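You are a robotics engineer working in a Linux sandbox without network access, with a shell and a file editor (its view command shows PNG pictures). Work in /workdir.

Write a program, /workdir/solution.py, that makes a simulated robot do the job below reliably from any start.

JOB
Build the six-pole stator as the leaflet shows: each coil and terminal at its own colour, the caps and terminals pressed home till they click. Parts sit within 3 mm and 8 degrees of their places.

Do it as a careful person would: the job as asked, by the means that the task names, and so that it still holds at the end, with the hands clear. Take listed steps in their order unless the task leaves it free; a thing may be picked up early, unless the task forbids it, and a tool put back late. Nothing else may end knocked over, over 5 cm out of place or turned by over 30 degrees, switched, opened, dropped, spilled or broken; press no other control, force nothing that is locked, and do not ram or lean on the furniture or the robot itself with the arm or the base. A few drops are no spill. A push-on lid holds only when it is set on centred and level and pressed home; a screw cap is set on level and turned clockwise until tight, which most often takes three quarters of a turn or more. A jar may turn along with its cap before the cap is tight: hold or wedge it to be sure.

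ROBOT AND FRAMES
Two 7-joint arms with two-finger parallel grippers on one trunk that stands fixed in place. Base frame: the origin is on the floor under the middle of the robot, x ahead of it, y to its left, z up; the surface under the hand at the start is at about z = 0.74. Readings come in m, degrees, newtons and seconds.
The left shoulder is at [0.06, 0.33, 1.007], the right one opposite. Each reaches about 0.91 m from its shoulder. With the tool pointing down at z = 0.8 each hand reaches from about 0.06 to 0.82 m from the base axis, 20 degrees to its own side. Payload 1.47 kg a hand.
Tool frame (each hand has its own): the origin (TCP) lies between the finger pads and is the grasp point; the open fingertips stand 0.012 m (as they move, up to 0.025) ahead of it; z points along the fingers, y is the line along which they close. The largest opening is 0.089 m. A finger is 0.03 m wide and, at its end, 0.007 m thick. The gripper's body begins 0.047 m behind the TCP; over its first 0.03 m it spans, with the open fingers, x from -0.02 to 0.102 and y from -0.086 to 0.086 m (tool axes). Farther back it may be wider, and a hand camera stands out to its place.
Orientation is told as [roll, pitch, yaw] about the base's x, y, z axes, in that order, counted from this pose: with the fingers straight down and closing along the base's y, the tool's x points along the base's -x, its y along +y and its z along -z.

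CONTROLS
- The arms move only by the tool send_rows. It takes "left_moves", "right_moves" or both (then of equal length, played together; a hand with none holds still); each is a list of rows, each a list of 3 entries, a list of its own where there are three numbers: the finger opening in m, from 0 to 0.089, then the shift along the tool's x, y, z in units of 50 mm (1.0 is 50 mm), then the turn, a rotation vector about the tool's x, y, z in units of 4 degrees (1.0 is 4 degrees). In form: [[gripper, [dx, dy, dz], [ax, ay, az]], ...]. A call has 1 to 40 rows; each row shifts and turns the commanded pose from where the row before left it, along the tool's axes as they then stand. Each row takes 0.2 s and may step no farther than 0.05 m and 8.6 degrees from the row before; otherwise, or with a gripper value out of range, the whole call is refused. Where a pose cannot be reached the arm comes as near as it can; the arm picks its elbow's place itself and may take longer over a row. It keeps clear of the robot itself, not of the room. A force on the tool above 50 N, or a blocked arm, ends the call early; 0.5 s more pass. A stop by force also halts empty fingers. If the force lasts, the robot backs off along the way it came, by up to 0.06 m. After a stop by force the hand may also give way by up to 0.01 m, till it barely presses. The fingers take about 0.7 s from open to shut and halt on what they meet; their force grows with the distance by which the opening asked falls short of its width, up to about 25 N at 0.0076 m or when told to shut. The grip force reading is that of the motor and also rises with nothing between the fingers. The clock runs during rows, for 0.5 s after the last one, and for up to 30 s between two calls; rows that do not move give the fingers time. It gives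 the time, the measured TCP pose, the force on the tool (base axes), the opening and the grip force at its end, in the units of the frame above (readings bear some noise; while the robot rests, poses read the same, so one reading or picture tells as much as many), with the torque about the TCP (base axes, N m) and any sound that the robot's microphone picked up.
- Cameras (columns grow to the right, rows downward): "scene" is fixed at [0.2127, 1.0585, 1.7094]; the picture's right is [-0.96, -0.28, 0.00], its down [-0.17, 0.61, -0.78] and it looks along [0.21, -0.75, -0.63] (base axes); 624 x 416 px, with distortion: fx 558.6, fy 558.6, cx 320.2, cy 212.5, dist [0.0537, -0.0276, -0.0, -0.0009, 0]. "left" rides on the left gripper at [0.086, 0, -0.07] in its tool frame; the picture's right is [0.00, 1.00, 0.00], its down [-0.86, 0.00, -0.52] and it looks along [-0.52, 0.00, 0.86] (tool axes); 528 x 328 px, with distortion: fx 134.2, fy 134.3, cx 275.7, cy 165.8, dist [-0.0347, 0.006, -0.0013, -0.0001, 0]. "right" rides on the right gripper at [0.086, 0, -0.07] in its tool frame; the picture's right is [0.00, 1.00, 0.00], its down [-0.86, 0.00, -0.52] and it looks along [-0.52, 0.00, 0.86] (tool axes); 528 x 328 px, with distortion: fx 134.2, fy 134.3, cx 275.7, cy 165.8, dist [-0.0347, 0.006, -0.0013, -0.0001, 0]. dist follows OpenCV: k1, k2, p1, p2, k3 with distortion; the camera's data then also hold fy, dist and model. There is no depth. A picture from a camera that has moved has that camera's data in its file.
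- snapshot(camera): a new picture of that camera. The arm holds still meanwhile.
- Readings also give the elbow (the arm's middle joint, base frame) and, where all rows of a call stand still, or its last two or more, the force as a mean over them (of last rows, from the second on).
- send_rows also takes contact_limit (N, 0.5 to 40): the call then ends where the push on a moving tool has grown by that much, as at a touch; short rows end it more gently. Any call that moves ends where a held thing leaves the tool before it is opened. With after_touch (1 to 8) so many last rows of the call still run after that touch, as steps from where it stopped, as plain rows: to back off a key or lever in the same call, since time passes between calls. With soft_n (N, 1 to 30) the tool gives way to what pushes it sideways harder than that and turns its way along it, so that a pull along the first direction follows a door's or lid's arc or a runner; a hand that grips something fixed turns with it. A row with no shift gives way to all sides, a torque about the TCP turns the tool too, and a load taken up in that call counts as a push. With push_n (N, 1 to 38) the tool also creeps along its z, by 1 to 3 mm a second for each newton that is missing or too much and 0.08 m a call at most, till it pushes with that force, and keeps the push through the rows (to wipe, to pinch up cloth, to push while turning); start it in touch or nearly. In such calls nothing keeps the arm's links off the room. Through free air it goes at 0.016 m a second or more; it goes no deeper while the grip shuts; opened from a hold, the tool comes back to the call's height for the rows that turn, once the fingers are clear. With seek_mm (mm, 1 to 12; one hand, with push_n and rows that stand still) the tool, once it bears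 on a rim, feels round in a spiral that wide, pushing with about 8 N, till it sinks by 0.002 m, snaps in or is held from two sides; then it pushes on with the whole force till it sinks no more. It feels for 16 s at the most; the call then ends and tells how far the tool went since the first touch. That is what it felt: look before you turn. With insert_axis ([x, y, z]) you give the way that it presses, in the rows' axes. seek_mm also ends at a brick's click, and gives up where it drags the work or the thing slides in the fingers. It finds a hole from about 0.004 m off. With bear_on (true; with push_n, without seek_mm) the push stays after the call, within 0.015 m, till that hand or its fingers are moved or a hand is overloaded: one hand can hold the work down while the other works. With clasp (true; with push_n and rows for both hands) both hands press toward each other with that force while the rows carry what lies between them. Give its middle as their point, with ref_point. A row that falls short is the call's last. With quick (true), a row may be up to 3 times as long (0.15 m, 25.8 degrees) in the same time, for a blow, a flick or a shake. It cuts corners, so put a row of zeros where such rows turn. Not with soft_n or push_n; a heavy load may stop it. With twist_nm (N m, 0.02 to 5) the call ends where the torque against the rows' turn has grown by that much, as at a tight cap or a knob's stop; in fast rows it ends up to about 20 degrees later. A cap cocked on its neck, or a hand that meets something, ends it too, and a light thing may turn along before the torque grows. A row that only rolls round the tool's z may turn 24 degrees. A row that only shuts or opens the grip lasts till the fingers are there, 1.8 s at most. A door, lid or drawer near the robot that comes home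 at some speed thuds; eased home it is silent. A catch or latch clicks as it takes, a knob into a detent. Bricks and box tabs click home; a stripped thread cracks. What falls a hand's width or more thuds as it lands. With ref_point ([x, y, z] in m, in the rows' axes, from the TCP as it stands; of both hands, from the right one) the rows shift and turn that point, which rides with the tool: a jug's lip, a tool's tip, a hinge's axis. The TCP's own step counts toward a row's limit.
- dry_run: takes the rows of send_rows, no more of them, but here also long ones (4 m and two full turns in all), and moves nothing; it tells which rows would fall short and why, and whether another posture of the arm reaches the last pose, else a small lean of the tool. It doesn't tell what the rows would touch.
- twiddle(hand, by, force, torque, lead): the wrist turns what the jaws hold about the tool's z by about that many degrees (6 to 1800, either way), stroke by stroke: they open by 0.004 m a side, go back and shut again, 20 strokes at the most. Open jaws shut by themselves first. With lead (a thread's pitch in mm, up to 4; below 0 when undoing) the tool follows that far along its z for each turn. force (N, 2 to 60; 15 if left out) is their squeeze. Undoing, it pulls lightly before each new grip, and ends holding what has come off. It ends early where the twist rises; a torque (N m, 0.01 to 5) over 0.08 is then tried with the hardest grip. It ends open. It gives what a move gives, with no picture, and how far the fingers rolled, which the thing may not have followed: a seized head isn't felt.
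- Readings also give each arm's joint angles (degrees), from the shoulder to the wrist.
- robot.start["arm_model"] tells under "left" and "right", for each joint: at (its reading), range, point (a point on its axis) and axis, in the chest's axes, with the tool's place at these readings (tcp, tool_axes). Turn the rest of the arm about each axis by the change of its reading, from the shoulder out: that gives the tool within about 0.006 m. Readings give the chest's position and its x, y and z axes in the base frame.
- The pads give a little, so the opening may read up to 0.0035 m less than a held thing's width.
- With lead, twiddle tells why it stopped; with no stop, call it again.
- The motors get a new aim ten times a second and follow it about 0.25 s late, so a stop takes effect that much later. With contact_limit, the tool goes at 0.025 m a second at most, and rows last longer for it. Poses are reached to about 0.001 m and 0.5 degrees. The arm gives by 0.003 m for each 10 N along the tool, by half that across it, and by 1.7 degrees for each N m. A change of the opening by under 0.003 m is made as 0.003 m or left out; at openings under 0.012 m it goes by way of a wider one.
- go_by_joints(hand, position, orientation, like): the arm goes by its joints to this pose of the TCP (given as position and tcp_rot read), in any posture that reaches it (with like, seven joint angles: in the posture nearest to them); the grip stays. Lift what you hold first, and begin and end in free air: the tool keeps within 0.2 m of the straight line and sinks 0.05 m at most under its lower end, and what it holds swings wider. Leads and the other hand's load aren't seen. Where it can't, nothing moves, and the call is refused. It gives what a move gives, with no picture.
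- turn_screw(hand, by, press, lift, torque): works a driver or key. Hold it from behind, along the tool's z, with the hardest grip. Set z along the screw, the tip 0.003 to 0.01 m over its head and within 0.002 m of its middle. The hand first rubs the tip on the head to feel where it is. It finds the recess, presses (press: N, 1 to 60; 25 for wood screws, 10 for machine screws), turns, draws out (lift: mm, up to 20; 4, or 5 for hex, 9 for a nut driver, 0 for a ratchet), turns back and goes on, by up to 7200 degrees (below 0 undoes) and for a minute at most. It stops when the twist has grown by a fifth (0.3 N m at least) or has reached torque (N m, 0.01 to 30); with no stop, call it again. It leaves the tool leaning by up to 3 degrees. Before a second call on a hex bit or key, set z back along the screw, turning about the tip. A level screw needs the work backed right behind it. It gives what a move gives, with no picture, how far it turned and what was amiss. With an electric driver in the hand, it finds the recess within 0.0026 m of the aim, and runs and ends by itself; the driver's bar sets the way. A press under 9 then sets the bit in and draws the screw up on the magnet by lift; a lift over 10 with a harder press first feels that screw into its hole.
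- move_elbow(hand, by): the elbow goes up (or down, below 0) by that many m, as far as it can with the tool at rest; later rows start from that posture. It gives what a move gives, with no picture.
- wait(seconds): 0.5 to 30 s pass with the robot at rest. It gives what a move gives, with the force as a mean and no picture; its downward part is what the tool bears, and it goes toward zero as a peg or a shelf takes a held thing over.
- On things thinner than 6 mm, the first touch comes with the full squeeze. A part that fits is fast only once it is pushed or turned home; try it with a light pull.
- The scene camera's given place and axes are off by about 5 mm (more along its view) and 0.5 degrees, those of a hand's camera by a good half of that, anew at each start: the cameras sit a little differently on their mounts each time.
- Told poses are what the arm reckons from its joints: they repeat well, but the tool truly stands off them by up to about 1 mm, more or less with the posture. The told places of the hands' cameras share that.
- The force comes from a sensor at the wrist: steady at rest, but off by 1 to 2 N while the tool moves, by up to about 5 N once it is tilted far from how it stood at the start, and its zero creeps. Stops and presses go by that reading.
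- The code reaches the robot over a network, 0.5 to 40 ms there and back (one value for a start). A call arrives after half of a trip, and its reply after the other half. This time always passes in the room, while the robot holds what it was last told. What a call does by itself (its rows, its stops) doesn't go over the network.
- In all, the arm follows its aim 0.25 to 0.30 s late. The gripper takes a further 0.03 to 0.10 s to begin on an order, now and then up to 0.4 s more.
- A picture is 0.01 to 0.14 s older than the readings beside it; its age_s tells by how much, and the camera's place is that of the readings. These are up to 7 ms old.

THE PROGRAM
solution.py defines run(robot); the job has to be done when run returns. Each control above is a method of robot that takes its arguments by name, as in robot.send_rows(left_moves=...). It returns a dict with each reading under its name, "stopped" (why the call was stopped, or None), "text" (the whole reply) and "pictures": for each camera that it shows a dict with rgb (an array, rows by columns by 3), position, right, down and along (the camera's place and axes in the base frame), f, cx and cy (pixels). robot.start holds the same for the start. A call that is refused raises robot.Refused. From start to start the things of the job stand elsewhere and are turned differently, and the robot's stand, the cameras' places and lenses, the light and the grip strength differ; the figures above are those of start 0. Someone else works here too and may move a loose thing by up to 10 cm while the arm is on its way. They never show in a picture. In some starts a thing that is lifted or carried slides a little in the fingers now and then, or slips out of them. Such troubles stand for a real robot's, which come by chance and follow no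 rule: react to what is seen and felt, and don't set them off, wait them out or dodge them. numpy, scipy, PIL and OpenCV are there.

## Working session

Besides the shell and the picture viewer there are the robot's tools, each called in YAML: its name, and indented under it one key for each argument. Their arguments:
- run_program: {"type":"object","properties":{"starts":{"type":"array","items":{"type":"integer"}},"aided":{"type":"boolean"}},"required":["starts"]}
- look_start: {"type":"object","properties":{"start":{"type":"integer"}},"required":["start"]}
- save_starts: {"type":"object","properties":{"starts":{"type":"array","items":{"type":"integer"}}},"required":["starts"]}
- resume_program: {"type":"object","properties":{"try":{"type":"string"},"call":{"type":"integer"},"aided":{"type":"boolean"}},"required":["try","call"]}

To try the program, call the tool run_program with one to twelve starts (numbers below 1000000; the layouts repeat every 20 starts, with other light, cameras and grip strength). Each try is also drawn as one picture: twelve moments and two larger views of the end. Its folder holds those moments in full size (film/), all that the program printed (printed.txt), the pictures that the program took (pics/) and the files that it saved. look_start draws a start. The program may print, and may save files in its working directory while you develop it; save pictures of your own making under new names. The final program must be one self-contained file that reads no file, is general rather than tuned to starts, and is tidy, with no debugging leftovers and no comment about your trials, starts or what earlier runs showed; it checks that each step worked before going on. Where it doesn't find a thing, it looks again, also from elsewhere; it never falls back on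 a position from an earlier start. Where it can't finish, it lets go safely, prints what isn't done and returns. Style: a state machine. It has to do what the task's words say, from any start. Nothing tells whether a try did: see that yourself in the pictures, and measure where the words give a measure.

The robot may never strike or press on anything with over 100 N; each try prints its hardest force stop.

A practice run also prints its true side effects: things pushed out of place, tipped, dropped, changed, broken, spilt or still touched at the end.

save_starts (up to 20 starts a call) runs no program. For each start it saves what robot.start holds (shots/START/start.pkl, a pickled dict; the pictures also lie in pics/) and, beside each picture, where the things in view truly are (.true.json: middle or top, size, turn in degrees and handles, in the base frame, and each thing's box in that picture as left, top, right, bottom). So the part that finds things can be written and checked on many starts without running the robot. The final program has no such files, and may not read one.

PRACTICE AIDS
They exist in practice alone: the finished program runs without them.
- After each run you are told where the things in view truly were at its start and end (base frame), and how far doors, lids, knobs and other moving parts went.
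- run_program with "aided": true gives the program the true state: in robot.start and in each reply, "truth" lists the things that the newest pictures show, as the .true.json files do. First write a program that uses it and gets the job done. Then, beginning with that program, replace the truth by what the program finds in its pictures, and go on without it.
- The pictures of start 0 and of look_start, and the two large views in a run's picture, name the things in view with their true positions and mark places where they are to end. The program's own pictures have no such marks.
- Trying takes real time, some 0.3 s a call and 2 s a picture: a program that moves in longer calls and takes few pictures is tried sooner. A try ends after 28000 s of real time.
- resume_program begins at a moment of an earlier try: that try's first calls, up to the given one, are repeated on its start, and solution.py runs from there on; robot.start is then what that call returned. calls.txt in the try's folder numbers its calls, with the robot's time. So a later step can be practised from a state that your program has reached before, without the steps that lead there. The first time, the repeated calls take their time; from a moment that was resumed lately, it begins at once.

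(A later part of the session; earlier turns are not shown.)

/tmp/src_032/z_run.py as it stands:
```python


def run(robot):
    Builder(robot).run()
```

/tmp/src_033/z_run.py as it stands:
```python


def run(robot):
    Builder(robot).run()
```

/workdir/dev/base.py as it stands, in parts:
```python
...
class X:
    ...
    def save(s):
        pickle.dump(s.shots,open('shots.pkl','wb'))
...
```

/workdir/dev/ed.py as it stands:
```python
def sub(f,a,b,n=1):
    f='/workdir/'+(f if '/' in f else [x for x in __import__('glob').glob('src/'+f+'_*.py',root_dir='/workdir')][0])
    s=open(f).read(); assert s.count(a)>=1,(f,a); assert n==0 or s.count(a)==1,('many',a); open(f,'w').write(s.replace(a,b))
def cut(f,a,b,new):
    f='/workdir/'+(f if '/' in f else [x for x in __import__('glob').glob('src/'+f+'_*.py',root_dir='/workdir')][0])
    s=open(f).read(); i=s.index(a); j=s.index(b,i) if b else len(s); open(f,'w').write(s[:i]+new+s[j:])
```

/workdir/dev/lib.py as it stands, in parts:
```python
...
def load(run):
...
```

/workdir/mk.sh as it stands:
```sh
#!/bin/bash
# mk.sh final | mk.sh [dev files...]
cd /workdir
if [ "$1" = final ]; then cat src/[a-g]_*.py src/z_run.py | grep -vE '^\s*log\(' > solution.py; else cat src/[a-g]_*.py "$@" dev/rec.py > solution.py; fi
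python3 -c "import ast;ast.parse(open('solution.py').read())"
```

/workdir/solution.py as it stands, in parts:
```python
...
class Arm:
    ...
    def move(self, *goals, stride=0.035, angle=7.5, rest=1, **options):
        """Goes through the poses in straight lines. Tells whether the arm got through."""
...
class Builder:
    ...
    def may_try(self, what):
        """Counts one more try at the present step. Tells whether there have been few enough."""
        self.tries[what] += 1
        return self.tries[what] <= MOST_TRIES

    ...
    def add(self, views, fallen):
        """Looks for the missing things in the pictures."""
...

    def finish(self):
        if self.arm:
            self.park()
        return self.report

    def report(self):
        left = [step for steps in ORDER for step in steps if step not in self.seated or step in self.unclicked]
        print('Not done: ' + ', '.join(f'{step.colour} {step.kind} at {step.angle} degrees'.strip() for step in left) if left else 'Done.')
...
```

```bash
cd /workdir && grep -n -i -B3 -A3 'out of reach' runs/037_start226/printed.txt | cut -c1-260 | head -40; echo ----; grep -n -B6 -A6 'put_back' runs/037_start231/printed.txt | cut -c1-220 | head -50; ls runs/037_start231; cat dev/rec.py
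```

```text
----
calls.txt
film
film.png
log.txt
pics
printed.txt
shots.pkl
solution.py
start.pkl
world.pkl

# ---- dev recorder
import pickle, time as _time, traceback
np.set_printoptions(precision=1,suppress=True,linewidth=190)
Thing.__str__=lambda self: f'{self.colour} {self.kind}'.strip()
SHOTS=[]; STATE=['start']
def fmt(t):
    p=t.pose; tilt=np.degrees(np.arccos(np.clip(p[2,2],-1,1)))
    return f'{str(t):16s} {p[0,3]*1e3:7.1f} {p[1,3]*1e3:7.1f} {p[2,3]*1e3-740:5.1f} yaw {heading(p[:3,0]) if tilt<45 else heading(-p[:3,2]):6.1f} tilt {tilt:5.1f}'
LOG=open('log.txt','w')
def log(*a): print(*a,file=LOG,flush=True)
def off_nominal(b):
    d=b.held@b.move.grasp.tool; return (apply(d,(0,0,0.02))-(0,0,0.02))*1e3,np.degrees(rotvec(d))
class Spy:
    def __init__(s,robot): s.r=robot; s.start=robot.start; s.Refused=robot.Refused; s.last=robot.start; s.n=0
    def snapshot(s,camera):
        r=s.r.snapshot(camera=camera); s.n+=1; b=s.b
        SHOTS.append(dict(tag=STATE[0],cam=camera,pic=r['pictures'][camera],truth=r.get('truth'),last={k:v for k,v in s.last.items() if k not in('pictures','truth')},
            error=b.cameras[b.arm].error.copy(),held=b.held,part=b.move and (b.move.part.kind,b.move.part.colour,b.move.part.pose,b.move.grasp and b.move.grasp.tool,b.move.goal,b.move.step and tuple(b.move.step)),things=[(t.kind,t.colour,t.pose.copy()) for t in b.things]))
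        log(f'   [{s.n}] shot {len(SHOTS)-1}'); return r
    def __getattr__(s,name):
        f=getattr(s.r,name)
        def g(**k):
            s.n+=1
            try: r=f(**k)
            except s.Refused as e: log('REFUSED',name,e); raise
            if name=='dry_run':
                if not r['text'].startswith('every'): log(f'   [{s.n}] DRY',r['text'][:230])
                return r
            s.last=r; h=k.get('hand') or ('left' if 'left_moves' in k else 'right')
            ex=[l for l in r['text'].split('\n') if not l.startswith(('left_','right_','chest','time','stopped','left joints','right joints'))]
            log(f"   [{s.n}] {name[:4]} {h[0]} t{r['time']:.0f} n{len(k.get(h+'_moves',[]))}",np.array(r[h+'_position'])*1e3,r[h+'_tcp_rot'],'F',r[h+'_contact_force'],'w',round(r[h+'_width']*1e3,1),(r['stopped'] or '')[:60],*ex)
            return r
        return g
def run(robot):
    pickle.dump({k:v for k,v in robot.start.items()},open('start.pkl','wb'))
    spy=Spy(robot); b=spy.b=Builder(spy); state=b.survey
    if 'prepare' in globals(): state=prepare(b) or state
    try:
        while state:
            STATE[0]=getattr(state,'__name__','?'); log('STATE',STATE[0],getattr(b,'move',None) and (str(b.move.part),b.move.step and b.move.step.angle)); t=_time.process_time(); state=state()
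            if _time.process_time()-t>3: log('   cpu',round(_time.process_time()-t,1))
            if STATE[0] in('survey','search'):
                for t in b.things: log('  ',fmt(t))
                log('missing',b.missing(),b.mat.ravel()*1e3,[(c.error[:3]*1e3,np.degrees(c.error[3:])*10) for c in b.cameras.values()])
                if STATE[0]=='survey': pickle.dump(dict(things=[(t.kind,t.colour,t.pose) for t in b.things],mat=b.mat,errors={a.side:c.error for a,c in b.cameras.items()}),open('world.pkl','wb'))
    except Exception: log(traceback.format_exc()); print(traceback.format_exc()[-600:])
    pickle.dump(SHOTS,open('shots.pkl','wb'))
```

```bash
cd /workdir && grep -n -i -B5 -A5 'out of reach' runs/037_start226/log.txt | cut -c1-260 | head -40; echo ----; grep -n -B10 -A6 'put_back' runs/037_start231/log.txt | cut -c1-220 | head -50
```

```text
1151-   [691] send r t1082 n4 [ 325.9 -276.9  940.5] [-0.1, 30.0, -124.7] F [0.0, -0.8, -1.3] w 28.0 
1152-   [692] go_b r t1083 n0 [ 326.1 -277.1  940.3] [0.1, 29.9, -124.7] F [0.1, -1.1, -1.3] w 28.0 
1153-   [694] send r t1087 n13 [ 325.  -275.3  859.8] [-0.1, 29.9, -124.2] F [0.1, -1.1, -1.0] w 28.0 
1154-   [695] send r t1088 n2 [ 325.8 -276.3  860.7] [-0.1, 30.4, -124.8] F [0.1, -1.2, -1.2] w 28.0 
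1155-   [696] shot 128
1156:   [697] send r t1090 n11 [ 325.6 -276.8  834.5] [-0.1, 30.4, -124.8] F [0.4, -1.1, -1.1] w 28.0  right hand out of reach, approached as far as the arm can: row 6 (row 6: the arm would meet the robot's body; short by 0.004 m and 0.0 degrees)
1157-   [698] shot 129
1158-    refined [(1.53, 0.78), (1.19, 0.58)]
1159-  seen green terminal     349.3  -237.1   7.0 yaw   60.5 tilt  90.0 0.7794117647058824 (np.float64(0.73723809418093), np.float64(363.79693094882805)) [3. 5.]
1160-STATE grasp ('green terminal', None)
1161-   [699] send r t1092 n8 [ 330.7 -270.6  796.6] [0.1, 30.2, -119.8] F [0.1, -0.9, -1.3] w 28.0 
----
1032-STATE insert ('cap', -112)
1033-   [610] send r t971 n3 [540.4  -1.2 868.1] [-0.1, -0.1, -141.7] F [0.0, -0.3, 0.6] w 14.1 
1034-   [611] send r t972 n2 [539.9  -0.9 863.1] [-0.1, -0.1, -141.7] F [-0.1, 0.2, 0.3] w 14.1 
1035-   [612] send r t974 n8 [539.8  -1.1 850.7] [-0.1, -0.1, -141.7] F [0.0, -0.3, 0.3] w 14.1 
1036-  peck (-0.4, 0.0) [-0.3 -0.3 -2.4]
1037-STATE rattle ('cap', -112)
1038-   [613] send r t975 n2 [540.1  -0.9 855.2] [0.0, 0.0, -141.2] F [-0.2, -0.1, 0.2] w 14.1 
1039-   [614] send r t976 n5 [542.7  -5.1 854.7] [-0.1, 0.0, -141.2] F [-0.7, 0.4, 0.5] w 14.1 
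1040-  rattle [-0.6  4.9  0.5]
1041-   [615] send r t977 n2 [540.3  -1.3 854.7] [-0.1, 0.0, -141.2] F [-0.3, -0.1, 0.5] w 14.1 
1042:STATE put_back ('cap', -112)
1043-STATE carry ('cap', None)
1044-   [617] send r t983 n26 [ 464.5 -257.   799. ] [-0.4, 0.1, 97.1] F [0.1, 0.7, 0.2] w 14.1 
1045-   [618] send r t984 n4 [ 464.5 -256.9  784. ] [-0.3, 0.1, 97.1] F [0.0, 0.1, 0.3] w 14.1 
1046-   [619] send r t985 n2 [ 463.1 -255.8  783.9] [0.1, -0.2, 96.6] F [0.0, 0.1, 0.1] w 14.1 
1047-STATE set_down ('cap', None)
1048-   [620] send r t986 n2 [ 463.1 -255.9  779.4] [0.1, -0.2, 96.6] F [0.1, 0.3, 0.8] w 14.1 
```

```bash
cd /workdir && grep -n -i -B6 -A12 'thud' runs/037_start233/log.txt | cut -c1-200 | head -40; echo ----; grep -n -E 'DRY|REFUSED' runs/037_start225/log.txt runs/037_start232/log.txt | cut -c1-260 | head -30
```

```text
806-   [492] send r t779 n4 [ 392.  -349.4  789.1] [0.1, 0.5, 118.9] F [0.0, 0.1, -0.5] w 14.8 
807-STATE carry ('cap', 0)
808-   [494] send r t780 n25 [ 425.8 -280.1  796.8] [0.4, 0.5, 145.0] F [-0.4, 0.2, -0.1] w 0.0 stopped in row 6 (right hand): the held thing left the tool;
809-STATE dropped ('cap', 0)
810-   [495] send r t782 n4 [ 426.  -280.4  826.9] [0.3, 0.4, 144.9] F [-0.1, 0.1, -0.3] w 0.0 
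811-STATE search ('cap', 0)
812:   [497] send r t788 n26 [ 425.3 -280.1  920.4] [-0.2, 0.0, 23.2] F [-0.4, 0.0, -0.3] w 88.7  heard: thud
813-   [498] send r t789 n2 [ 425.5 -279.8  920.1] [0.5, -0.1, 22.8] F [0.0, 0.1, -0.1] w 88.7 
814-   [499] shot 94
815-   [501] send r t792 n13 [ 425.9 -279.4  920. ] [0.1, -0.3, 112.9] F [-0.5, -0.1, -0.2] w 88.7 
816-   [502] send r t793 n2 [ 424.3 -279.3  920.1] [-0.2, 0.1, 112.9] F [-0.3, 0.2, -0.3] w 88.7 
817-   [503] shot 95
818-   [505] send r t796 n13 [ 424.2 -279.4  920. ] [0.0, 0.2, -157.1] F [-0.2, 0.0, -0.1] w 88.7 
819-   [506] send r t797 n2 [ 425.1 -280.2  920.2] [0.0, 0.2, -157.2] F [-0.3, 0.0, -0.1] w 88.7 
820-   [507] shot 96
821-   [509] send r t800 n13 [ 424.9 -279.7  919.9] [0.1, 0.0, -66.6] F [0.0, 0.1, -0.1] w 88.7 
822-   [510] send r t801 n2 [ 424.9 -279.7  919.8] [0.1, 0.0, -67.2] F [-0.2, -0.1, 0.0] w 88.7 
823-   [511] shot 97
824-  slid? Step(kind='cap', colour='', angle=0) 0.6 (np.float64(-0.08890940498245802), np.float64(4.720651554134247))
----
runs/037_start225/log.txt:672:   [410] DRY right hand would fall short: row 23, 24, 25 (row 23: joint 7 at its end (1 is at the shoulder); short by 0.006 m and 0.0 degrees; another posture of the arm reaches the last pose)
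runs/037_start225/log.txt:673:   [411] DRY right hand would fall short: row 23, 24, 25 (row 23: joint 7 at its end (1 is at the shoulder); short by 0.005 m and 0.0 degrees; another posture of the arm reaches the last pose)
runs/037_start225/log.txt:674:   [412] DRY right hand would fall short: row 5, 6, 7, 8, 9, 10, 11, 12, 13, 14, 15, 16, 17, 25 (row 5: the arm would meet the robot's body; short by 0.009 m and 7.0 degrees; another posture of the arm reaches the last pose)
runs/037_start225/log.txt:675:   [413] DRY right hand would fall short: row 6, 7, 8, 9, 10, 11, 12, 13, 14, 15, 16, 17, 18, 25, 26 (row 6: the arm would meet the robot's body; short by 0.019 m and 14.0 degrees; another posture of the arm reaches the last pose)
runs/037_start225/log.txt:1008:   [619] DRY left hand would fall short: row 26, 33 (row 26: the arm would meet the robot's body; short by 0.006 m and 3.0 degrees; another posture of the arm reaches the last pose)
runs/037_start225/log.txt:1109:   [695] DRY left hand would fall short: row 16, 17, 18, 19, 20, 21, 22, 23, 24, 25 (row 16: the arm would meet the robot's body; short by 0.005 m and 3.0 degrees; another posture of the arm reaches the last pose)
runs/037_start232/log.txt:674:   [417] DRY right hand would fall short: row 23, 24, 25 (row 23: joint 7 at its end (1 is at the shoulder); short by 0.006 m and 0.0 degrees; another posture of the arm reaches the last pose)
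runs/037_start232/log.txt:675:   [418] DRY right hand would fall short: row 23, 24, 25 (row 23: joint 7 at its end (1 is at the shoulder); short by 0.005 m and 0.0 degrees; another posture of the arm reaches the last pose)
runs/037_start232/log.txt:676:   [419] DRY right hand would fall short: row 5, 6, 7, 8, 9, 10, 11, 12, 13, 14, 15, 16, 17, 25 (row 5: the arm would meet the robot's body; short by 0.009 m and 7.0 degrees; another posture of the arm reaches the last pose)
runs/037_start232/log.txt:677:   [420] DRY right hand would fall short: row 6, 7, 8, 9, 10, 11, 12, 13, 14, 15, 16, 17, 18, 25, 26 (row 6: the arm would meet the robot's body; short by 0.019 m and 14.0 degrees; another posture of the arm reaches the last pose)
runs/037_start232/log.txt:916:REFUSED go_by_joints it found no way there; nothing moved
```

```bash
cd /workdir && python3 - <<'E'
exec(open('/workdir/dev/ed.py').read())
sub('g','''    def finish(self):
        if self.arm:
''','''    def finish(self):
        """Sets down what the hand still holds, and takes the hand away."""
        if self.held is not None and self.may_try('finish'):
            self.move = self.move._replace(goal=self.origin, step=None)
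            return self.set_down
        if self.arm:
''')
E
./mk.sh final; python3 - <<'E'
import ast,re,builtins
src=open('/workdir/solution.py').read(); t=ast.parse(src)
defs=set()
for n in ast.walk(t):
    if isinstance(n,(ast.FunctionDef,ast.ClassDef)): defs.add(n.name)
    if isinstance(n,ast.Name) and isinstance(n.ctx,ast.Store): defs.add(n.id)
    if isinstance(n,ast.Attribute) and isinstance(n.ctx,ast.Store): defs.add(n.attr)
    if isinstance(n,ast.alias): defs.add(n.asname or n.name)
    if isinstance(n,ast.arg): defs.add(n.arg)
loads=set()
for n in ast.walk(t):
    if isinstance(n,ast.Name) and isinstance(n.ctx,ast.Load): loads.add(n.id)
    if isinstance(n,ast.Attribute) and isinstance(n.ctx,ast.Load): loads.add(n.attr)
print('unused',sorted(defs-loads))
names={n.id for n in ast.walk(t) if isinstance(n,ast.Name) and isinstance(n.ctx,ast.Load)}
print('undefined',sorted(names-defs-set(dir(builtins))))
# per function unused locals
for f in ast.walk(t):
    if isinstance(f,ast.FunctionDef):
        st={n.id for n in ast.walk(f) if isinstance(n,ast.Name) and isinstance(n.ctx,ast.Store)}|{a.arg for a in f.args.args}
        ld={n.id for n in ast.walk(f) if isinstance(n,ast.Name) and isinstance(n.ctx,ast.Load)}
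        u=st-ld-{'_','self'}
        if u: print(f.name,u)
print(max(len(l) for l in src.split('\n')), re.findall(r'\b(?:fmt|log|off_nominal|truth|pickle|open)\(',src))
E
grep -n 'log(' src/*.py | cut -c1-200; sed -n 1036,1052p solution.py
```

```text
unused ['_', '__init__']
undefined []
144 ['log(', 'log(']
src/d_sight.py:55:        logs = np.log(cv2.blur(rgb, (5, 5))[::3, ::3].reshape(-1, 3) + 6.0)
src/d_sight.py:61:        red, green, blue = np.log(rgb.reshape(-1, 3).T + 6) - self.mat[:, None].astype(np.float32)
src/e_find.py:169:                log('    found', fmt(guess), merit)
src/e_find.py:205:    log('    refined', [(round(float(r[0]), 2), round(float(r[1]), 2)) for r in results])
src/g_build.py:138:            log('    added', fmt(thing), round(share, 2))
src/g_build.py:160:                log('   gone', fmt(thing), merit, area)
src/g_build.py:170:        log('  base', (base.pose - reckoned)[:3, 3] * 1e3, fmt(base), round(share + quality([view], base)[0], 2))
src/g_build.py:181:                log('  slid?', step, share, quality(views, part))
src/g_build.py:262:        log('  relocated', [round(s, 2) for s, p in fits], (best - before)[:2, 3] * 1e3)
src/g_build.py:283:                    log('  NONE', fmt(part))
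src/g_build.py:289:        log('  plan', fmt(self.move.part), self.move.arm.side, self.move.step, 'cost', round(self.move.cost, 1), 'pick', tool_angles(self.move.part.pose @ self.move.grasp.tool), 'go
src/g_build.py:307:        log('  seen', fmt(part), share, quality(views, part), np.array(apart(planned, part.pose)) * (1e3, 1))
src/g_build.py:332:        log('  held', quality([view], part), off_nominal(self))
src/g_build.py:410:            log('  tight', share, off_nominal(self))
src/g_build.py:431:            log('  peck', tuple(np.round(offset, 1).tolist()), (arm.pose - snug)[:3, 3] * 1e3)
src/g_build.py:448:        log('  rattle', (inverse(before) @ arm.pose)[:3, 3] * 1e3)
src/g_build.py:460:        log('  check', quality([view], part), (inverse(seat) @ part.pose)[:3, 3] * 1e3, np.degrees(rotvec(inverse(seat) @ part.pose)))
src/g_build.py:486:                log('  press', force, (arm.pose - tool)[:3, 3] * 1e3, self.sounds['click'])
src/g_build.py:518:                log('  inspect', step, quality(views, move.part))
        return [grasp for angle in angles for side in (90, -90) for grasp in pinches(
            (*turned((50.7, 0), angle), 5), angle + side, 21, 4, (15,) if upright else leans[:4], abs(abs(angle) - 56) / 50)]
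    if kind == 'cap':
        across = [grasp for azimuth in azimuths for grasp in pinches((0, 0, 9 if part.pose[2, 2] > -0.5 else 6), azimuth, 15, 5.5, leans)]
        return across + end_pinches(part, 7.5, {0: 15, 30: 20.5, -30: 20.5, 60: 20.5, -60: 20.5})
    if kind == 'terminal':
        across = [grasp for azimuth in azimuths for grasp in pinches((0, 0, 25), azimuth, 14, 9 if upright else 5, leans)]
        return across + end_pinches(part, 18.5, {0: 37, 25: 36, -25: 36}) + end_pinches(part, 22, {60: 22, -60: 22})
    if upright:
        faces = {'coil': ((180, 20, 0), (0, 20, 0.6), (90, 16, 1.5), (270, 16, 1.5)),
                 'wedge': ((180, 8, 0), (0, 8, 0.3), (90, 14, 1.5), (270, 14, 1.5))}[kind]
        point, bite = ((0, 0, 62), 6) if kind == 'coil' else ((1, 0, 61), 4)
        return [grasp for azimuth, width, cost in faces for grasp in pinches(point, azimuth, width, bite, (15, 30, 45), cost)]
    grasps, points = end_pinches(part, 34, {0: 68}), part.shape.points / MM
    for height, cost in {'coil': ((30, 1), (42, 1.5), (16, 2), (63, 4)), 'wedge': ((62, 1), (65, 1.5), (42, 3), (12, 3))}[kind]:
        for azimuth in (level, level + 180, 0, 90, 180, 270):
            across = turned(points[np.abs(points[:, 2] - height) < 6, :2], -azimuth)[:, 1]
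```

```bash
cd /workdir && cp solution.py /tmp/final_v1.py && md5sum solution.py
```

```text
36491c1d6de27152edcec64099a2f80b  solution.py
```

run_program:
  starts: [300,301,302,303,304,305,306,307,308,309]

```text
start 300: the program ran to its end; ended at 1130 s after 728 calls; force stops 0; side effects: none; picture: runs/038_start300/film.png
truly, at the start (base frame, m): yellow-topped pole coil middle [0.427, -0.053, 0.774], turned 85.0 degrees; green-topped pole coil middle [0.719, 0.137, 0.774], turned -173.0 degrees; red-topped pole coil middle [0.403, 0.274, 0.774], turned 95.0 degrees; yellow-topped pole coil middle [0.701, 0.015, 0.774], turned -52.0 degrees; green-topped pole coil middle [0.504, 0.197, 0.774], turned 56.0 degrees; red-topped pole coil middle [0.588, 0.221, 0.774], turned 140.0 degrees; cream pole wedge middle [0.538, 0.092, 0.774], turned -48.0 degrees; cream pole wedge middle [0.46, 0.144, 0.774], turned -84.0 degrees; cream pole wedge middle [0.574, 0.357, 0.774], turned 156.0 degrees; cream pole wedge middle [0.711, 0.348, 0.774], turned -133.0 degrees; cream pole wedge middle [0.689, 0.457, 0.774], turned 60.0 degrees; cream pole wedge middle [0.593, 0.291, 0.774], turned -4.0 degrees; black connection ring middle [0.645, -0.268, 0.747], turned 73.0 degrees; white push cap middle [0.636, -0.468, 0.747], turned -4.0 degrees; white push cap middle [0.568, -0.482, 0.747], turned -177.0 degrees; white push cap middle [0.73, -0.458, 0.747], turned -121.0 degrees
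truly, at the end (base frame, m): yellow-topped pole coil middle [0.57, 0.019, 0.78], turned 90.0 degrees; green-topped pole coil middle [0.529, -0.006, 0.78], turned 151.0 degrees; red-topped pole coil middle [0.528, -0.054, 0.78], turned -150.0 degrees; yellow-topped pole coil middle [0.57, -0.077, 0.78], turned -89.0 degrees; green-topped pole coil middle [0.612, -0.054, 0.78], turned -30.0 degrees; red-topped pole coil middle [0.611, -0.006, 0.78], turned 30.0 degrees; cream pole wedge middle [0.622, -0.031, 0.78], turned -1.0 degrees; cream pole wedge middle [0.596, 0.015, 0.78], turned 60.0 degrees; cream pole wedge middle [0.518, -0.029, 0.78], turned -179.0 degrees; cream pole wedge middle [0.544, -0.076, 0.78], turned -120.0 degrees; cream pole wedge middle [0.595, -0.075, 0.78], turned -59.0 degrees; cream pole wedge middle [0.544, 0.016, 0.78], turned 121.0 degrees; black connection ring middle [0.581, -0.03, 0.821], turned -90.0 degrees; yellow phase terminal middle [0.524, -0.004, 0.835], turned 120.0 degrees; green phase terminal middle [0.517, -0.031, 0.835], turned 165.0 degrees; red phase terminal middle [0.524, -0.057, 0.835], turned -141.0 degrees
Done.

start 301: the program ran to its end; ended at 1473 s after 941 calls; force stops 0; side effects: none; picture: runs/038_start301/film.png
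truly, at the start (base frame, m): yellow-topped pole coil middle [0.292, 0.081, 0.774], turned 46.0 degrees; green-topped pole coil middle [0.371, 0.246, 0.774], turned 108.0 degrees; red-topped pole coil middle [0.299, 0.354, 0.774], turned -151.0 degrees; yellow-topped pole coil middle [0.438, 0.111, 0.774], turned -124.0 degrees; green-topped pole coil middle [0.339, 0.16, 0.774], turned 13.0 degrees; red-topped pole coil middle [0.439, 0.353, 0.774], turned 53.0 degrees; cream pole wedge middle [0.48, 0.204, 0.774], turned 137.0 degrees; cream pole wedge middle [0.289, -0.079, 0.774], turned -19.0 degrees; cream pole wedge middle [0.342, 0.025, 0.774], turned 80.0 degrees; cream pole wedge middle [0.643, 0.364, 0.774], turned 112.0 degrees; cream pole wedge middle [0.494, 0.154, 0.774], turned 27.0 degrees; cream pole wedge middle [0.622, 0.088, 0.774], turned -127.0 degrees; black connection ring middle [0.506, -0.232, 0.747], turned -100.0 degrees; white push cap middle [0.444, -0.391, 0.747], turned 79.0 degrees; white push cap middle [0.391, -0.388, 0.747], turned 162.0 degrees; white push cap middle [0.522, -0.358, 0.747], turned -175.0 degrees
truly, at the end (base frame, m): yellow-topped pole coil middle [0.47, 0.018, 0.78], turned 90.0 degrees; green-topped pole coil middle [0.512, -0.055, 0.78], turned -30.0 degrees; red-topped pole coil middle [0.429, -0.054, 0.78], turned -150.0 degrees; yellow-topped pole coil middle [0.47, -0.078, 0.78], turned -90.0 degrees; green-topped pole coil middle [0.428, -0.006, 0.78], turned 150.0 degrees; red-topped pole coil middle [0.513, -0.006, 0.78], turned 30.0 degrees; cream pole wedge middle [0.418, -0.03, 0.78], turned -179.0 degrees; cream pole wedge middle [0.444, 0.014, 0.78], turned 120.0 degrees; cream pole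 wedge middle [0.522, -0.03, 0.78], turned -1.0 degrees; cream pole wedge middle [0.444, -0.074, 0.78], turned -120.0 degrees; cream pole wedge middle [0.495, 0.015, 0.78], turned 59.0 degrees; cream pole wedge middle [0.495, -0.074, 0.78], turned -60.0 degrees; black connection ring middle [0.48, -0.03, 0.821], turned -90.0 degrees; white push cap middle [0.546, -0.03, 0.831], turned -105.0 degrees; white push cap middle [0.442, -0.101, 0.831], turned -51.0 degrees; white push cap middle [0.442, 0.04, 0.831], turned -147.0 degrees
Done.

start 302: the program ran to its end; ended at 1140 s after 726 calls; force stops 0; side effects: none; picture: runs/038_start302/film.png
truly, at the start (base frame, m): yellow-topped pole coil middle [0.319, 0.053, 0.774], turned -13.0 degrees; green-topped pole coil middle [0.387, 0.12, 0.774], turned 178.0 degrees; red-topped pole coil middle [0.369, 0.4, 0.774], turned 4.0 degrees; yellow-topped pole coil middle [0.426, 0.192, 0.774], turned 157.0 degrees; green-topped pole coil middle [0.342, 0.203, 0.774], turned 88.0 degrees; red-topped pole coil middle [0.429, 0.296, 0.774], turned -97.0 degrees; cream pole wedge middle [0.325, -0.007, 0.774], turned 133.0 degrees; cream pole wedge middle [0.573, 0.188, 0.774], turned -88.0 degrees; cream pole wedge middle [0.608, -0.195, 0.774], turned -54.0 degrees; cream pole wedge middle [0.31, 0.308, 0.774], turned -40.0 degrees; cream pole wedge middle [0.556, 0.125, 0.774], turned 143.0 degrees; cream pole wedge middle [0.494, 0.236, 0.774], turned 76.0 degrees; black connection ring middle [0.482, -0.223, 0.747], turned -75.0 degrees; white push cap middle [0.428, -0.349, 0.747], turned -171.0 degrees; white push cap middle [0.573, -0.371, 0.747], turned -73.0 degrees; yellow phase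 terminal middle [0.29, -0.303, 0.747], turned -82.0 degrees
truly, at the end (base frame, m): yellow-topped pole coil middle [0.47, 0.018, 0.78], turned 90.0 degrees; green-topped pole coil middle [0.512, -0.054, 0.78], turned -30.0 degrees; red-topped pole coil middle [0.428, -0.055, 0.78], turned -150.0 degrees; yellow-topped pole coil middle [0.47, -0.079, 0.78], turned -90.0 degrees; green-topped pole coil middle [0.428, -0.006, 0.78], turned 150.0 degrees; red-topped pole coil middle [0.513, -0.006, 0.78], turned 30.0 degrees; cream pole wedge middle [0.444, -0.075, 0.78], turned -120.0 degrees; cream pole wedge middle [0.496, 0.014, 0.78], turned 59.0 degrees; cream pole wedge middle [0.497, -0.076, 0.78], turned -60.0 degrees; cream pole wedge middle [0.418, -0.03, 0.78], turned -180.0 degrees; cream pole wedge middle [0.522, -0.03, 0.78], turned 0.0 degrees; cream pole wedge middle [0.444, 0.015, 0.78], turned 119.0 degrees; black connection ring middle [0.481, -0.03, 0.821], turned -90.0 degrees; white push cap middle [0.546, -0.03, 0.831], turned -56.0 degrees; yellow phase terminal middle [0.425, -0.003, 0.835], turned 15.0 degrees; green phase terminal middle [0.417, -0.03, 0.835], turned 176.0 degrees
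Done.

start 303: the program ran to its end; ended at 1298 s after 817 calls; force stops 0; side effects: none; picture: runs/038_start303/film.png
truly, at the start (base frame, m): yellow-topped pole coil middle [0.322, 0.113, 0.774], turned 103.0 degrees; green-topped pole coil middle [0.511, 0.16, 0.774], turned 164.0 degrees; red-topped pole coil middle [0.347, 0.355, 0.774], turned -40.0 degrees; yellow-topped pole coil middle [0.516, 0.089, 0.774], turned 85.0 degrees; green-topped pole coil middle [0.447, 0.139, 0.774], turned 158.0 degrees; red-topped pole coil middle [0.348, 0.27, 0.774], turned -46.0 degrees; cream pole wedge middle [0.312, 0.014, 0.774], turned -45.0 degrees; cream pole wedge middle [0.572, 0.258, 0.774], turned -10.0 degrees; cream pole wedge middle [0.627, -0.08, 0.774], turned 10.0 degrees; cream pole wedge middle [0.703, 0.381, 0.774], turned 145.0 degrees; cream pole wedge middle [0.52, 0.273, 0.774], turned -98.0 degrees; cream pole wedge middle [0.503, 0.389, 0.774], turned -9.0 degrees; black connection ring middle [0.542, -0.229, 0.747], turned 159.0 degrees; white push cap middle [0.52, -0.364, 0.747], turned 72.0 degrees; white push cap middle [0.414, -0.48, 0.747], turned 6.0 degrees; white push cap middle [0.59, -0.386, 0.747], turned 14.0 degrees
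truly, at the end (base frame, m): yellow-topped pole coil middle [0.471, 0.018, 0.78], turned 91.0 degrees; green-topped pole coil middle [0.428, -0.006, 0.78], turned 150.0 degrees; red-topped pole coil middle [0.512, -0.006, 0.78], turned 31.0 degrees; yellow-topped pole coil middle [0.47, -0.079, 0.78], turned -89.0 degrees; green-topped pole coil middle [0.512, -0.054, 0.78], turned -31.0 degrees; red-topped pole coil middle [0.428, -0.055, 0.78], turned -150.0 degrees; cream pole wedge middle [0.523, -0.03, 0.78], turned 0.0 degrees; cream pole wedge middle [0.496, 0.016, 0.78], turned 61.0 degrees; cream pole wedge middle [0.495, -0.074, 0.78], turned -59.0 degrees; cream pole wedge middle [0.444, -0.075, 0.78], turned -120.0 degrees; cream pole wedge middle [0.445, 0.014, 0.78], turned 121.0 degrees; cream pole wedge middle [0.419, -0.03, 0.78], turned -180.0 degrees; black connection ring middle [0.481, -0.029, 0.821], turned -90.0 degrees; white push cap middle [0.442, 0.04, 0.831], turned 97.0 degrees; yellow phase terminal middle [0.424, -0.003, 0.835], turned 135.0 degrees; green phase terminal middle [0.417, -0.029, 0.835], turned 127.0 degrees
Done.

start 304: the program ran to its end; ended at 1116 s after 713 calls; force stops 0; side effects: none; picture: runs/038_start304/film.png
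truly, at the start (base frame, m): yellow-topped pole coil middle [0.388, 0.215, 0.774], turned -32.0 degrees; green-topped pole coil middle [0.515, 0.175, 0.774], turned -125.0 degrees; red-topped pole coil middle [0.351, 0.375, 0.774], turned -68.0 degrees; yellow-topped pole coil middle [0.386, 0.112, 0.774], turned -86.0 degrees; green-topped pole coil middle [0.348, 0.28, 0.774], turned -68.0 degrees; red-topped pole coil middle [0.513, 0.277, 0.774], turned 25.0 degrees; cream pole wedge middle [0.617, 0.315, 0.774], turned -141.0 degrees; cream pole wedge middle [0.605, 0.401, 0.774], turned 28.0 degrees; cream pole wedge middle [0.522, 0.364, 0.774], turned -14.0 degrees; cream pole wedge middle [0.588, 0.231, 0.774], turned 50.0 degrees; cream pole wedge middle [0.755, 0.327, 0.774], turned -52.0 degrees; cream pole wedge middle [0.454, 0.208, 0.774], turned -143.0 degrees; black connection ring middle [0.561, -0.19, 0.747], turned -81.0 degrees; white push cap middle [0.448, -0.305, 0.747], turned 135.0 degrees; white push cap middle [0.501, -0.348, 0.747], turned 10.0 degrees; white push cap middle [0.562, -0.309, 0.747], turned 110.0 degrees
truly, at the end (base frame, m): yellow-topped pole coil middle [0.52, -0.028, 0.78], turned -89.0 degrees; green-topped pole coil middle [0.562, -0.004, 0.78], turned -30.0 degrees; red-topped pole coil middle [0.477, -0.004, 0.78], turned -150.0 degrees; yellow-topped pole coil middle [0.52, 0.068, 0.78], turned 90.0 degrees; green-topped pole coil middle [0.478, 0.045, 0.78], turned 150.0 degrees; red-topped pole coil middle [0.562, 0.044, 0.78], turned 31.0 degrees; cream pole wedge middle [0.494, 0.065, 0.78], turned 120.0 degrees; cream pole wedge middle [0.493, -0.024, 0.78], turned -120.0 degrees; cream pole wedge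 middle [0.467, 0.02, 0.78], turned -179.0 degrees; cream pole wedge middle [0.546, 0.064, 0.78], turned 61.0 degrees; cream pole wedge middle [0.546, -0.026, 0.78], turned -60.0 degrees; cream pole wedge middle [0.572, 0.02, 0.78], turned 1.0 degrees; black connection ring middle [0.531, 0.02, 0.821], turned -90.0 degrees; white push cap middle [0.596, 0.02, 0.831], turned 164.0 degrees; white push cap middle [0.492, 0.09, 0.831], turned -161.0 degrees; white push cap middle [0.492, -0.051, 0.831], turned -127.0 degrees
Done.

start 305: the program ran to its end; ended at 1255 s after 783 calls; force stops 0; side effects: none; picture: runs/038_start305/film.png
truly, at the start (base frame, m): yellow-topped pole coil middle [0.375, 0.177, 0.774], turned 175.0 degrees; green-topped pole coil middle [0.438, 0.263, 0.774], turned -2.0 degrees; red-topped pole coil middle [0.49, 0.321, 0.774], turned -177.0 degrees; yellow-topped pole coil middle [0.341, 0.099, 0.774], turned 0.0 degrees; green-topped pole coil middle [0.293, 0.292, 0.774], turned 7.0 degrees; red-topped pole coil middle [0.555, 0.328, 0.774], turned 147.0 degrees; cream pole wedge middle [0.583, 0.043, 0.774], turned -30.0 degrees; cream pole wedge middle [0.534, 0.157, 0.774], turned -164.0 degrees; cream pole wedge middle [0.289, -0.006, 0.774], turned -27.0 degrees; cream pole wedge middle [0.306, 0.444, 0.774], turned -65.0 degrees; cream pole wedge middle [0.372, 0.242, 0.774], turned -85.0 degrees; cream pole wedge middle [0.596, 0.125, 0.774], turned -67.0 degrees; black connection ring middle [0.52, -0.213, 0.747], turned -85.0 degrees; white push cap middle [0.408, -0.127, 0.747], turned -33.0 degrees; white push cap middle [0.395, -0.327, 0.747], turned -106.0 degrees; yellow phase terminal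 middle [0.289, -0.171, 0.747], turned 78.0 degrees
truly, at the end (base frame, m): yellow-topped pole coil middle [0.47, -0.029, 0.78], turned -90.0 degrees; green-topped pole coil middle [0.511, -0.004, 0.78], turned -30.0 degrees; red-topped pole coil middle [0.428, -0.005, 0.78], turned -150.0 degrees; yellow-topped pole coil middle [0.47, 0.068, 0.78], turned 90.0 degrees; green-topped pole coil middle [0.428, 0.044, 0.78], turned 150.0 degrees; red-topped pole coil middle [0.513, 0.044, 0.78], turned 30.0 degrees; cream pole wedge middle [0.497, 0.065, 0.78], turned 60.0 degrees; cream pole wedge middle [0.417, 0.02, 0.78], turned 180.0 degrees; cream pole wedge middle [0.495, -0.025, 0.78], turned -60.0 degrees; cream pole wedge middle [0.444, -0.026, 0.78], turned -120.0 degrees; cream pole wedge middle [0.444, 0.065, 0.78], turned 120.0 degrees; black connection ring middle [0.481, 0.02, 0.821], turned -90.0 degrees; white push cap middle [0.442, -0.051, 0.831], turned -53.0 degrees; white push cap middle [0.442, 0.09, 0.831], turned -22.0 degrees; white push cap middle [0.546, 0.02, 0.831], turned -104.0 degrees; yellow phase terminal middle [0.425, 0.047, 0.835], turned 106.0 degrees
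Done.

start 306: the program ran to its end; ended at 1197 s after 783 calls; force stops 0; side effects: none; picture: runs/038_start306/film.png
truly, at the start (base frame, m): yellow-topped pole coil middle [0.36, 0.012, 0.774], turned -40.0 degrees; green-topped pole coil middle [0.475, 0.226, 0.774], turned -166.0 degrees; red-topped pole coil middle [0.399, 0.178, 0.774], turned -46.0 degrees; yellow-topped pole coil middle [0.547, 0.085, 0.774], turned 7.0 degrees; green-topped pole coil middle [0.341, 0.114, 0.774], turned 3.0 degrees; red-topped pole coil middle [0.586, 0.305, 0.774], turned -62.0 degrees; cream pole wedge middle [0.718, 0.198, 0.774], turned -158.0 degrees; cream pole wedge middle [0.481, 0.152, 0.774], turned 142.0 degrees; cream pole wedge middle [0.581, 0.03, 0.774], turned 71.0 degrees; cream pole wedge middle [0.639, 0.152, 0.774], turned -131.0 degrees; cream pole wedge middle [0.656, 0.254, 0.774], turned 99.0 degrees; cream pole wedge middle [0.359, 0.245, 0.774], turned 128.0 degrees; black connection ring middle [0.55, -0.29, 0.747], turned 9.0 degrees; white push cap middle [0.435, -0.434, 0.747], turned 27.0 degrees; white push cap middle [0.561, -0.483, 0.747], turned 5.0 degrees; white push cap middle [0.541, -0.407, 0.747], turned -77.0 degrees
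truly, at the end (base frame, m): yellow-topped pole coil middle [0.52, -0.129, 0.78], turned -90.0 degrees; green-topped pole coil middle [0.478, -0.056, 0.78], turned 150.0 degrees; red-topped pole coil middle [0.562, -0.055, 0.78], turned 30.0 degrees; yellow-topped pole coil middle [0.52, -0.032, 0.78], turned 90.0 degrees; green-topped pole coil middle [0.562, -0.104, 0.78], turned -29.0 degrees; red-topped pole coil middle [0.477, -0.104, 0.78], turned -150.0 degrees; cream pole wedge middle [0.467, -0.08, 0.78], turned 180.0 degrees; cream pole wedge middle [0.546, -0.034, 0.78], turned 60.0 degrees; cream pole wedge middle [0.572, -0.08, 0.78], turned -1.0 degrees; cream pole wedge middle [0.494, -0.035, 0.78], turned 120.0 degrees; cream pole wedge middle [0.493, -0.124, 0.78], turned -120.0 degrees; cream pole wedge middle [0.545, -0.124, 0.78], turned -60.0 degrees; black connection ring middle [0.531, -0.08, 0.821], turned -90.0 degrees; white push cap middle [0.596, -0.08, 0.831], turned 82.0 degrees; white push cap middle [0.491, -0.151, 0.831], turned 85.0 degrees; yellow phase terminal middle [0.474, -0.053, 0.835], turned 118.0 degrees
Done.

start 307: the program ran to its end; ended at 1198 s after 783 calls; force stops 0; side effects: none; picture: runs/038_start307/film.png
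truly, at the start (base frame, m): yellow-topped pole coil middle [0.249, 0.122, 0.774], turned 80.0 degrees; green-topped pole coil middle [0.473, 0.205, 0.774], turned -150.0 degrees; red-topped pole coil middle [0.422, 0.343, 0.774], turned 53.0 degrees; yellow-topped pole coil middle [0.419, 0.114, 0.774], turned -108.0 degrees; green-topped pole coil middle [0.282, 0.221, 0.774], turned 52.0 degrees; red-topped pole coil middle [0.537, 0.253, 0.774], turned 161.0 degrees; cream pole wedge middle [0.357, 0.141, 0.774], turned 55.0 degrees; cream pole wedge middle [0.259, -0.063, 0.774], turned -97.0 degrees; cream pole wedge middle [0.347, 0.332, 0.774], turned 138.0 degrees; cream pole wedge middle [0.27, 0.015, 0.774], turned -147.0 degrees; cream pole wedge middle [0.456, 0.416, 0.774], turned -161.0 degrees; cream pole wedge middle [0.275, 0.311, 0.774], turned -125.0 degrees; black connection ring middle [0.427, -0.276, 0.747], turned -86.0 degrees; white push cap middle [0.532, -0.279, 0.747], turned -63.0 degrees; white push cap middle [0.515, -0.427, 0.747], turned 77.0 degrees; white push cap middle [0.568, -0.258, 0.747], turned -33.0 degrees
truly, at the end (base frame, m): yellow-topped pole coil middle [0.42, 0.018, 0.78], turned 90.0 degrees; green-topped pole coil middle [0.378, -0.006, 0.78], turned 151.0 degrees; red-topped pole coil middle [0.462, -0.005, 0.78], turned 30.0 degrees; yellow-topped pole coil middle [0.419, -0.079, 0.78], turned -89.0 degrees; green-topped pole coil middle [0.462, -0.054, 0.78], turned -30.0 degrees; red-topped pole coil middle [0.378, -0.054, 0.78], turned -150.0 degrees; cream pole wedge middle [0.395, 0.015, 0.78], turned 118.0 degrees; cream pole wedge middle [0.446, 0.015, 0.78], turned 60.0 degrees; cream pole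 wedge middle [0.369, -0.03, 0.78], turned -180.0 degrees; cream pole wedge middle [0.473, -0.03, 0.78], turned 0.0 degrees; cream pole wedge middle [0.445, -0.073, 0.78], turned -60.0 degrees; cream pole wedge middle [0.393, -0.075, 0.78], turned -120.0 degrees; black connection ring middle [0.431, -0.03, 0.821], turned -90.0 degrees; white push cap middle [0.392, 0.04, 0.831], turned -41.0 degrees; white push cap middle [0.496, -0.03, 0.831], turned 113.0 degrees; white push cap middle [0.392, -0.101, 0.831], turned 72.0 degrees
Done.

start 308: the program ran to its end; ended at 1129 s after 723 calls; force stops 0; side effects: none; picture: runs/038_start308/film.png
truly, at the start (base frame, m): yellow-topped pole coil middle [0.385, 0.15, 0.774], turned 172.0 degrees; green-topped pole coil middle [0.526, 0.171, 0.774], turned -24.0 degrees; red-topped pole coil middle [0.287, 0.321, 0.774], turned -125.0 degrees; yellow-topped pole coil middle [0.302, 0.028, 0.774], turned 180.0 degrees; green-topped pole coil middle [0.297, 0.092, 0.774], turned -79.0 degrees; red-topped pole coil middle [0.379, 0.214, 0.774], turned 99.0 degrees; cream pole wedge middle [0.468, 0.131, 0.774], turned 74.0 degrees; cream pole wedge middle [0.566, 0.072, 0.774], turned -22.0 degrees; cream pole wedge middle [0.52, 0.333, 0.774], turned -70.0 degrees; cream pole wedge middle [0.368, 0.284, 0.774], turned -117.0 degrees; cream pole wedge middle [0.544, -0.126, 0.774], turned 131.0 degrees; cream pole wedge middle [0.255, 0.391, 0.774], turned 175.0 degrees; black connection ring middle [0.44, -0.266, 0.747], turned -180.0 degrees; white push cap middle [0.25, -0.339, 0.747], turned -97.0 degrees; white push cap middle [0.512, -0.379, 0.747], turned 58.0 degrees; white push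 cap middle [0.568, -0.351, 0.747], turned 0.0 degrees
truly, at the end (base frame, m): yellow-topped pole coil middle [0.42, -0.129, 0.78], turned -90.0 degrees; green-topped pole coil middle [0.462, -0.104, 0.78], turned -31.0 degrees; red-topped pole coil middle [0.377, -0.104, 0.78], turned -150.0 degrees; yellow-topped pole coil middle [0.42, -0.032, 0.78], turned 90.0 degrees; green-topped pole coil middle [0.378, -0.056, 0.78], turned 150.0 degrees; red-topped pole coil middle [0.462, -0.056, 0.78], turned 30.0 degrees; cream pole wedge middle [0.445, -0.035, 0.78], turned 60.0 degrees; cream pole wedge middle [0.471, -0.08, 0.78], turned 0.0 degrees; cream pole wedge middle [0.367, -0.08, 0.78], turned 179.0 degrees; cream pole wedge middle [0.394, -0.035, 0.78], turned 120.0 degrees; cream pole wedge middle [0.445, -0.125, 0.78], turned -60.0 degrees; cream pole wedge middle [0.394, -0.124, 0.78], turned -121.0 degrees; black connection ring middle [0.431, -0.081, 0.821], turned -90.0 degrees; white push cap middle [0.392, -0.01, 0.831], turned 62.0 degrees; white push cap middle [0.496, -0.08, 0.831], turned -32.0 degrees; white push cap middle [0.391, -0.151, 0.831], turned 72.0 degrees
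Done.

start 309: the program ran to its end; ended at 1134 s after 718 calls; force stops 0; side effects: none; picture: runs/038_start309/film.png
truly, at the start (base frame, m): yellow-topped pole coil middle [0.246, 0.137, 0.774], turned 135.0 degrees; green-topped pole coil middle [0.369, 0.235, 0.774], turned 54.0 degrees; red-topped pole coil middle [0.339, 0.375, 0.774], turned 174.0 degrees; yellow-topped pole coil middle [0.388, 0.164, 0.774], turned 51.0 degrees; green-topped pole coil middle [0.31, 0.311, 0.774], turned -119.0 degrees; red-topped pole coil middle [0.489, 0.236, 0.774], turned -3.0 degrees; cream pole wedge middle [0.617, -0.076, 0.774], turned -178.0 degrees; cream pole wedge middle [0.301, 0.124, 0.774], turned -96.0 degrees; cream pole wedge middle [0.282, -0.012, 0.774], turned -95.0 degrees; cream pole wedge middle [0.501, 0.172, 0.774], turned -112.0 degrees; cream pole wedge middle [0.256, 0.427, 0.774], turned 131.0 degrees; cream pole wedge middle [0.48, 0.481, 0.774], turned 81.0 degrees; black connection ring middle [0.481, -0.182, 0.747], turned -90.0 degrees; white push cap middle [0.294, -0.333, 0.747], turned -77.0 degrees; white push cap middle [0.319, -0.3, 0.747], turned 12.0 degrees; white push cap middle [0.478, -0.34, 0.747], turned 34.0 degrees
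truly, at the end (base frame, m): yellow-topped pole coil middle [0.42, 0.068, 0.78], turned 90.0 degrees; green-topped pole coil middle [0.378, 0.045, 0.78], turned 150.0 degrees; red-topped pole coil middle [0.378, -0.005, 0.78], turned -150.0 degrees; yellow-topped pole coil middle [0.42, -0.028, 0.78], turned -90.0 degrees; green-topped pole coil middle [0.462, -0.004, 0.78], turned -30.0 degrees; red-topped pole coil middle [0.462, 0.045, 0.78], turned 30.0 degrees; cream pole wedge middle [0.446, -0.024, 0.78], turned -60.0 degrees; cream pole wedge middle [0.446, 0.064, 0.78], turned 60.0 degrees; cream pole wedge middle [0.394, 0.065, 0.78], turned 121.0 degrees; cream pole wedge middle [0.368, 0.021, 0.78], turned -179.0 degrees; cream pole wedge middle [0.393, -0.025, 0.78], turned -120.0 degrees; black connection ring middle [0.431, 0.02, 0.821], turned -90.0 degrees; white push cap middle [0.496, 0.02, 0.831], turned -22.0 degrees; white push cap middle [0.392, 0.09, 0.831], turned 76.0 degrees; white push cap middle [0.392, -0.051, 0.831], turned 109.0 degrees; yellow phase terminal middle [0.375, 0.046, 0.835], turned 30.0 degrees
Done.
```

```bash
cd /workdir && ls runs/038_start300 runs/038_start300/film; ls runs/038_start300/pics | tail -6; head -5 runs/038_start300/calls.txt | cut -c1-250; tail -3 runs/038_start300/calls.txt | cut -c1-250; grep -c -i snap runs/038_start30*/calls.txt
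```

```text
runs/038_start300:
calls.txt
film
film.png
pics
printed.txt
solution.py

runs/038_start300/film:
00_0s.png
01_37s.png
02_77s.png
03_106s.png
04_182s.png
05_262s.png
06_370s.png
07_507s.png
08_705s.png
09_824s.png
10_963s.png
11_1130s.png
762_right.json
762_right.png
775_right.json
775_right.png
779_right.json
779_right.png
1 0.2 s dry_run
2 5.8 s send_rows
3 6.5 s send_rows
4 13.2 s go_by_joints
5 13.2 s dry_run
726 1123.9 s dry_run
727 1129.5 s send_rows
728 1130.5 s send_rows
runs/038_start300/calls.txt:125
runs/038_start301/calls.txt:170
runs/038_start302/calls.txt:125
runs/038_start303/calls.txt:142
runs/038_start304/calls.txt:125
runs/038_start305/calls.txt:126
runs/038_start306/calls.txt:143
runs/038_start307/calls.txt:127
runs/038_start308/calls.txt:123
runs/038_start309/calls.txt:123
```

View /workdir/runs/038_start301/film.png

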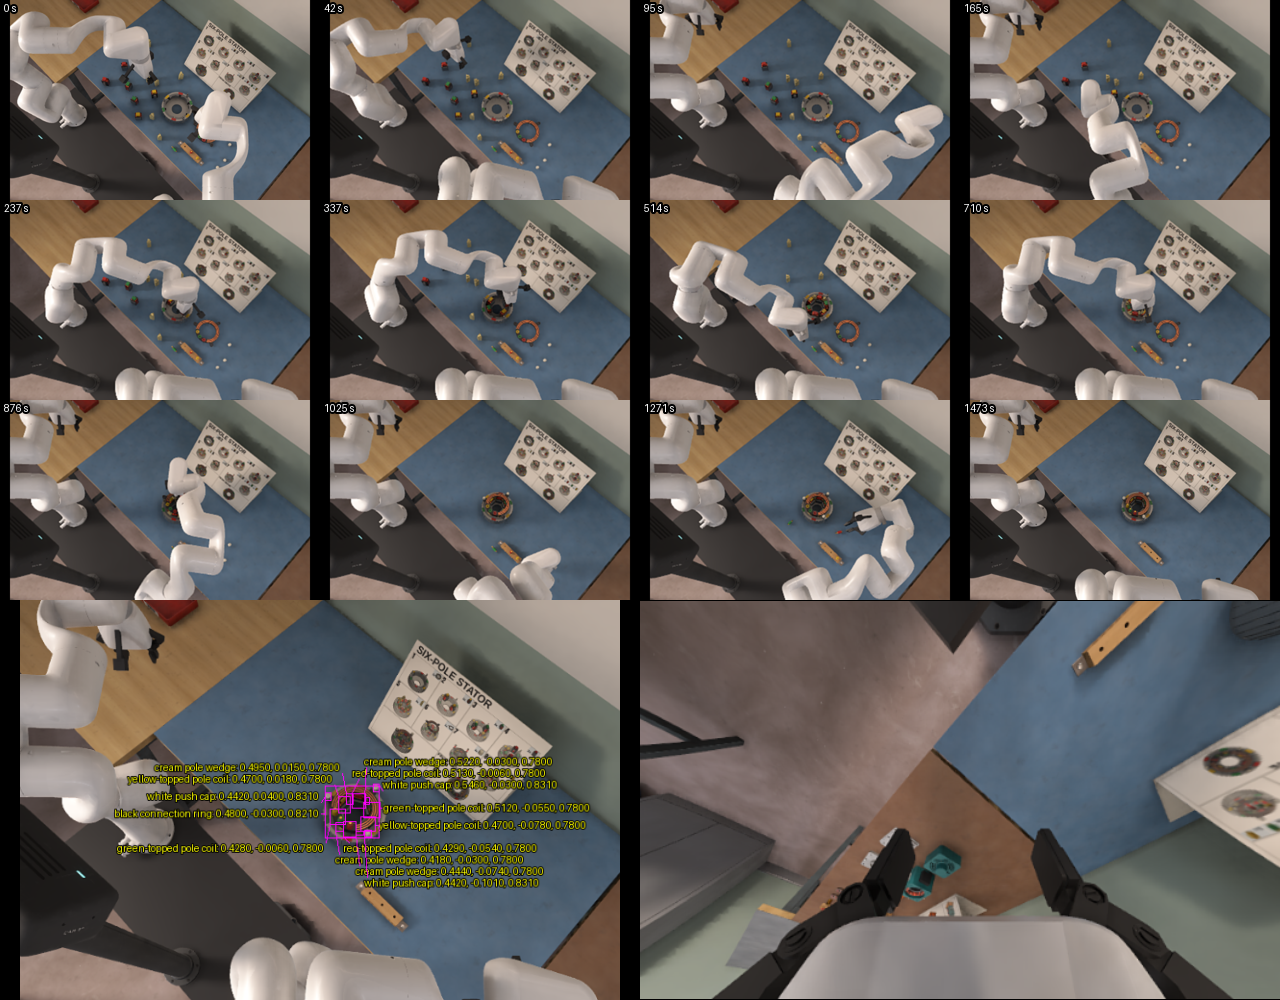

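```bash
cd /workdir && cat > dev/endview.py <<'E'
import sys,glob,json,numpy as np,cv2
from PIL import Image,ImageDraw
run=sys.argv[1]; tiles=[]
for d in sorted(glob.glob(f'runs/{run}_start*')):
    ps=sorted(glob.glob(d+'/pics/*.png'),key=lambda p:int(p.split('/')[-1].split('_')[0]))[-2:]
    for p in ps:
        im=Image.open(p).convert('RGB'); j=json.load(open(p[:-4]+'.json'))
        c=im.crop((275-70,166-62,275+70,166+58)).resize((350,300),Image.LANCZOS)
        ImageDraw.Draw(c).text((3,3),d.split('start')[-1],fill=(255,255,0)); tiles.append(c)
W=4; H=(len(tiles)+W-1)//W
m=Image.new('RGB',(350*W,300*H))
for i,t in enumerate(tiles): m.paste(t,(350*(i%W),300*(i//W)))
m.save('/tmp/end.png')
E
python3 dev/endview.py 038
```

```text
(no output)
```

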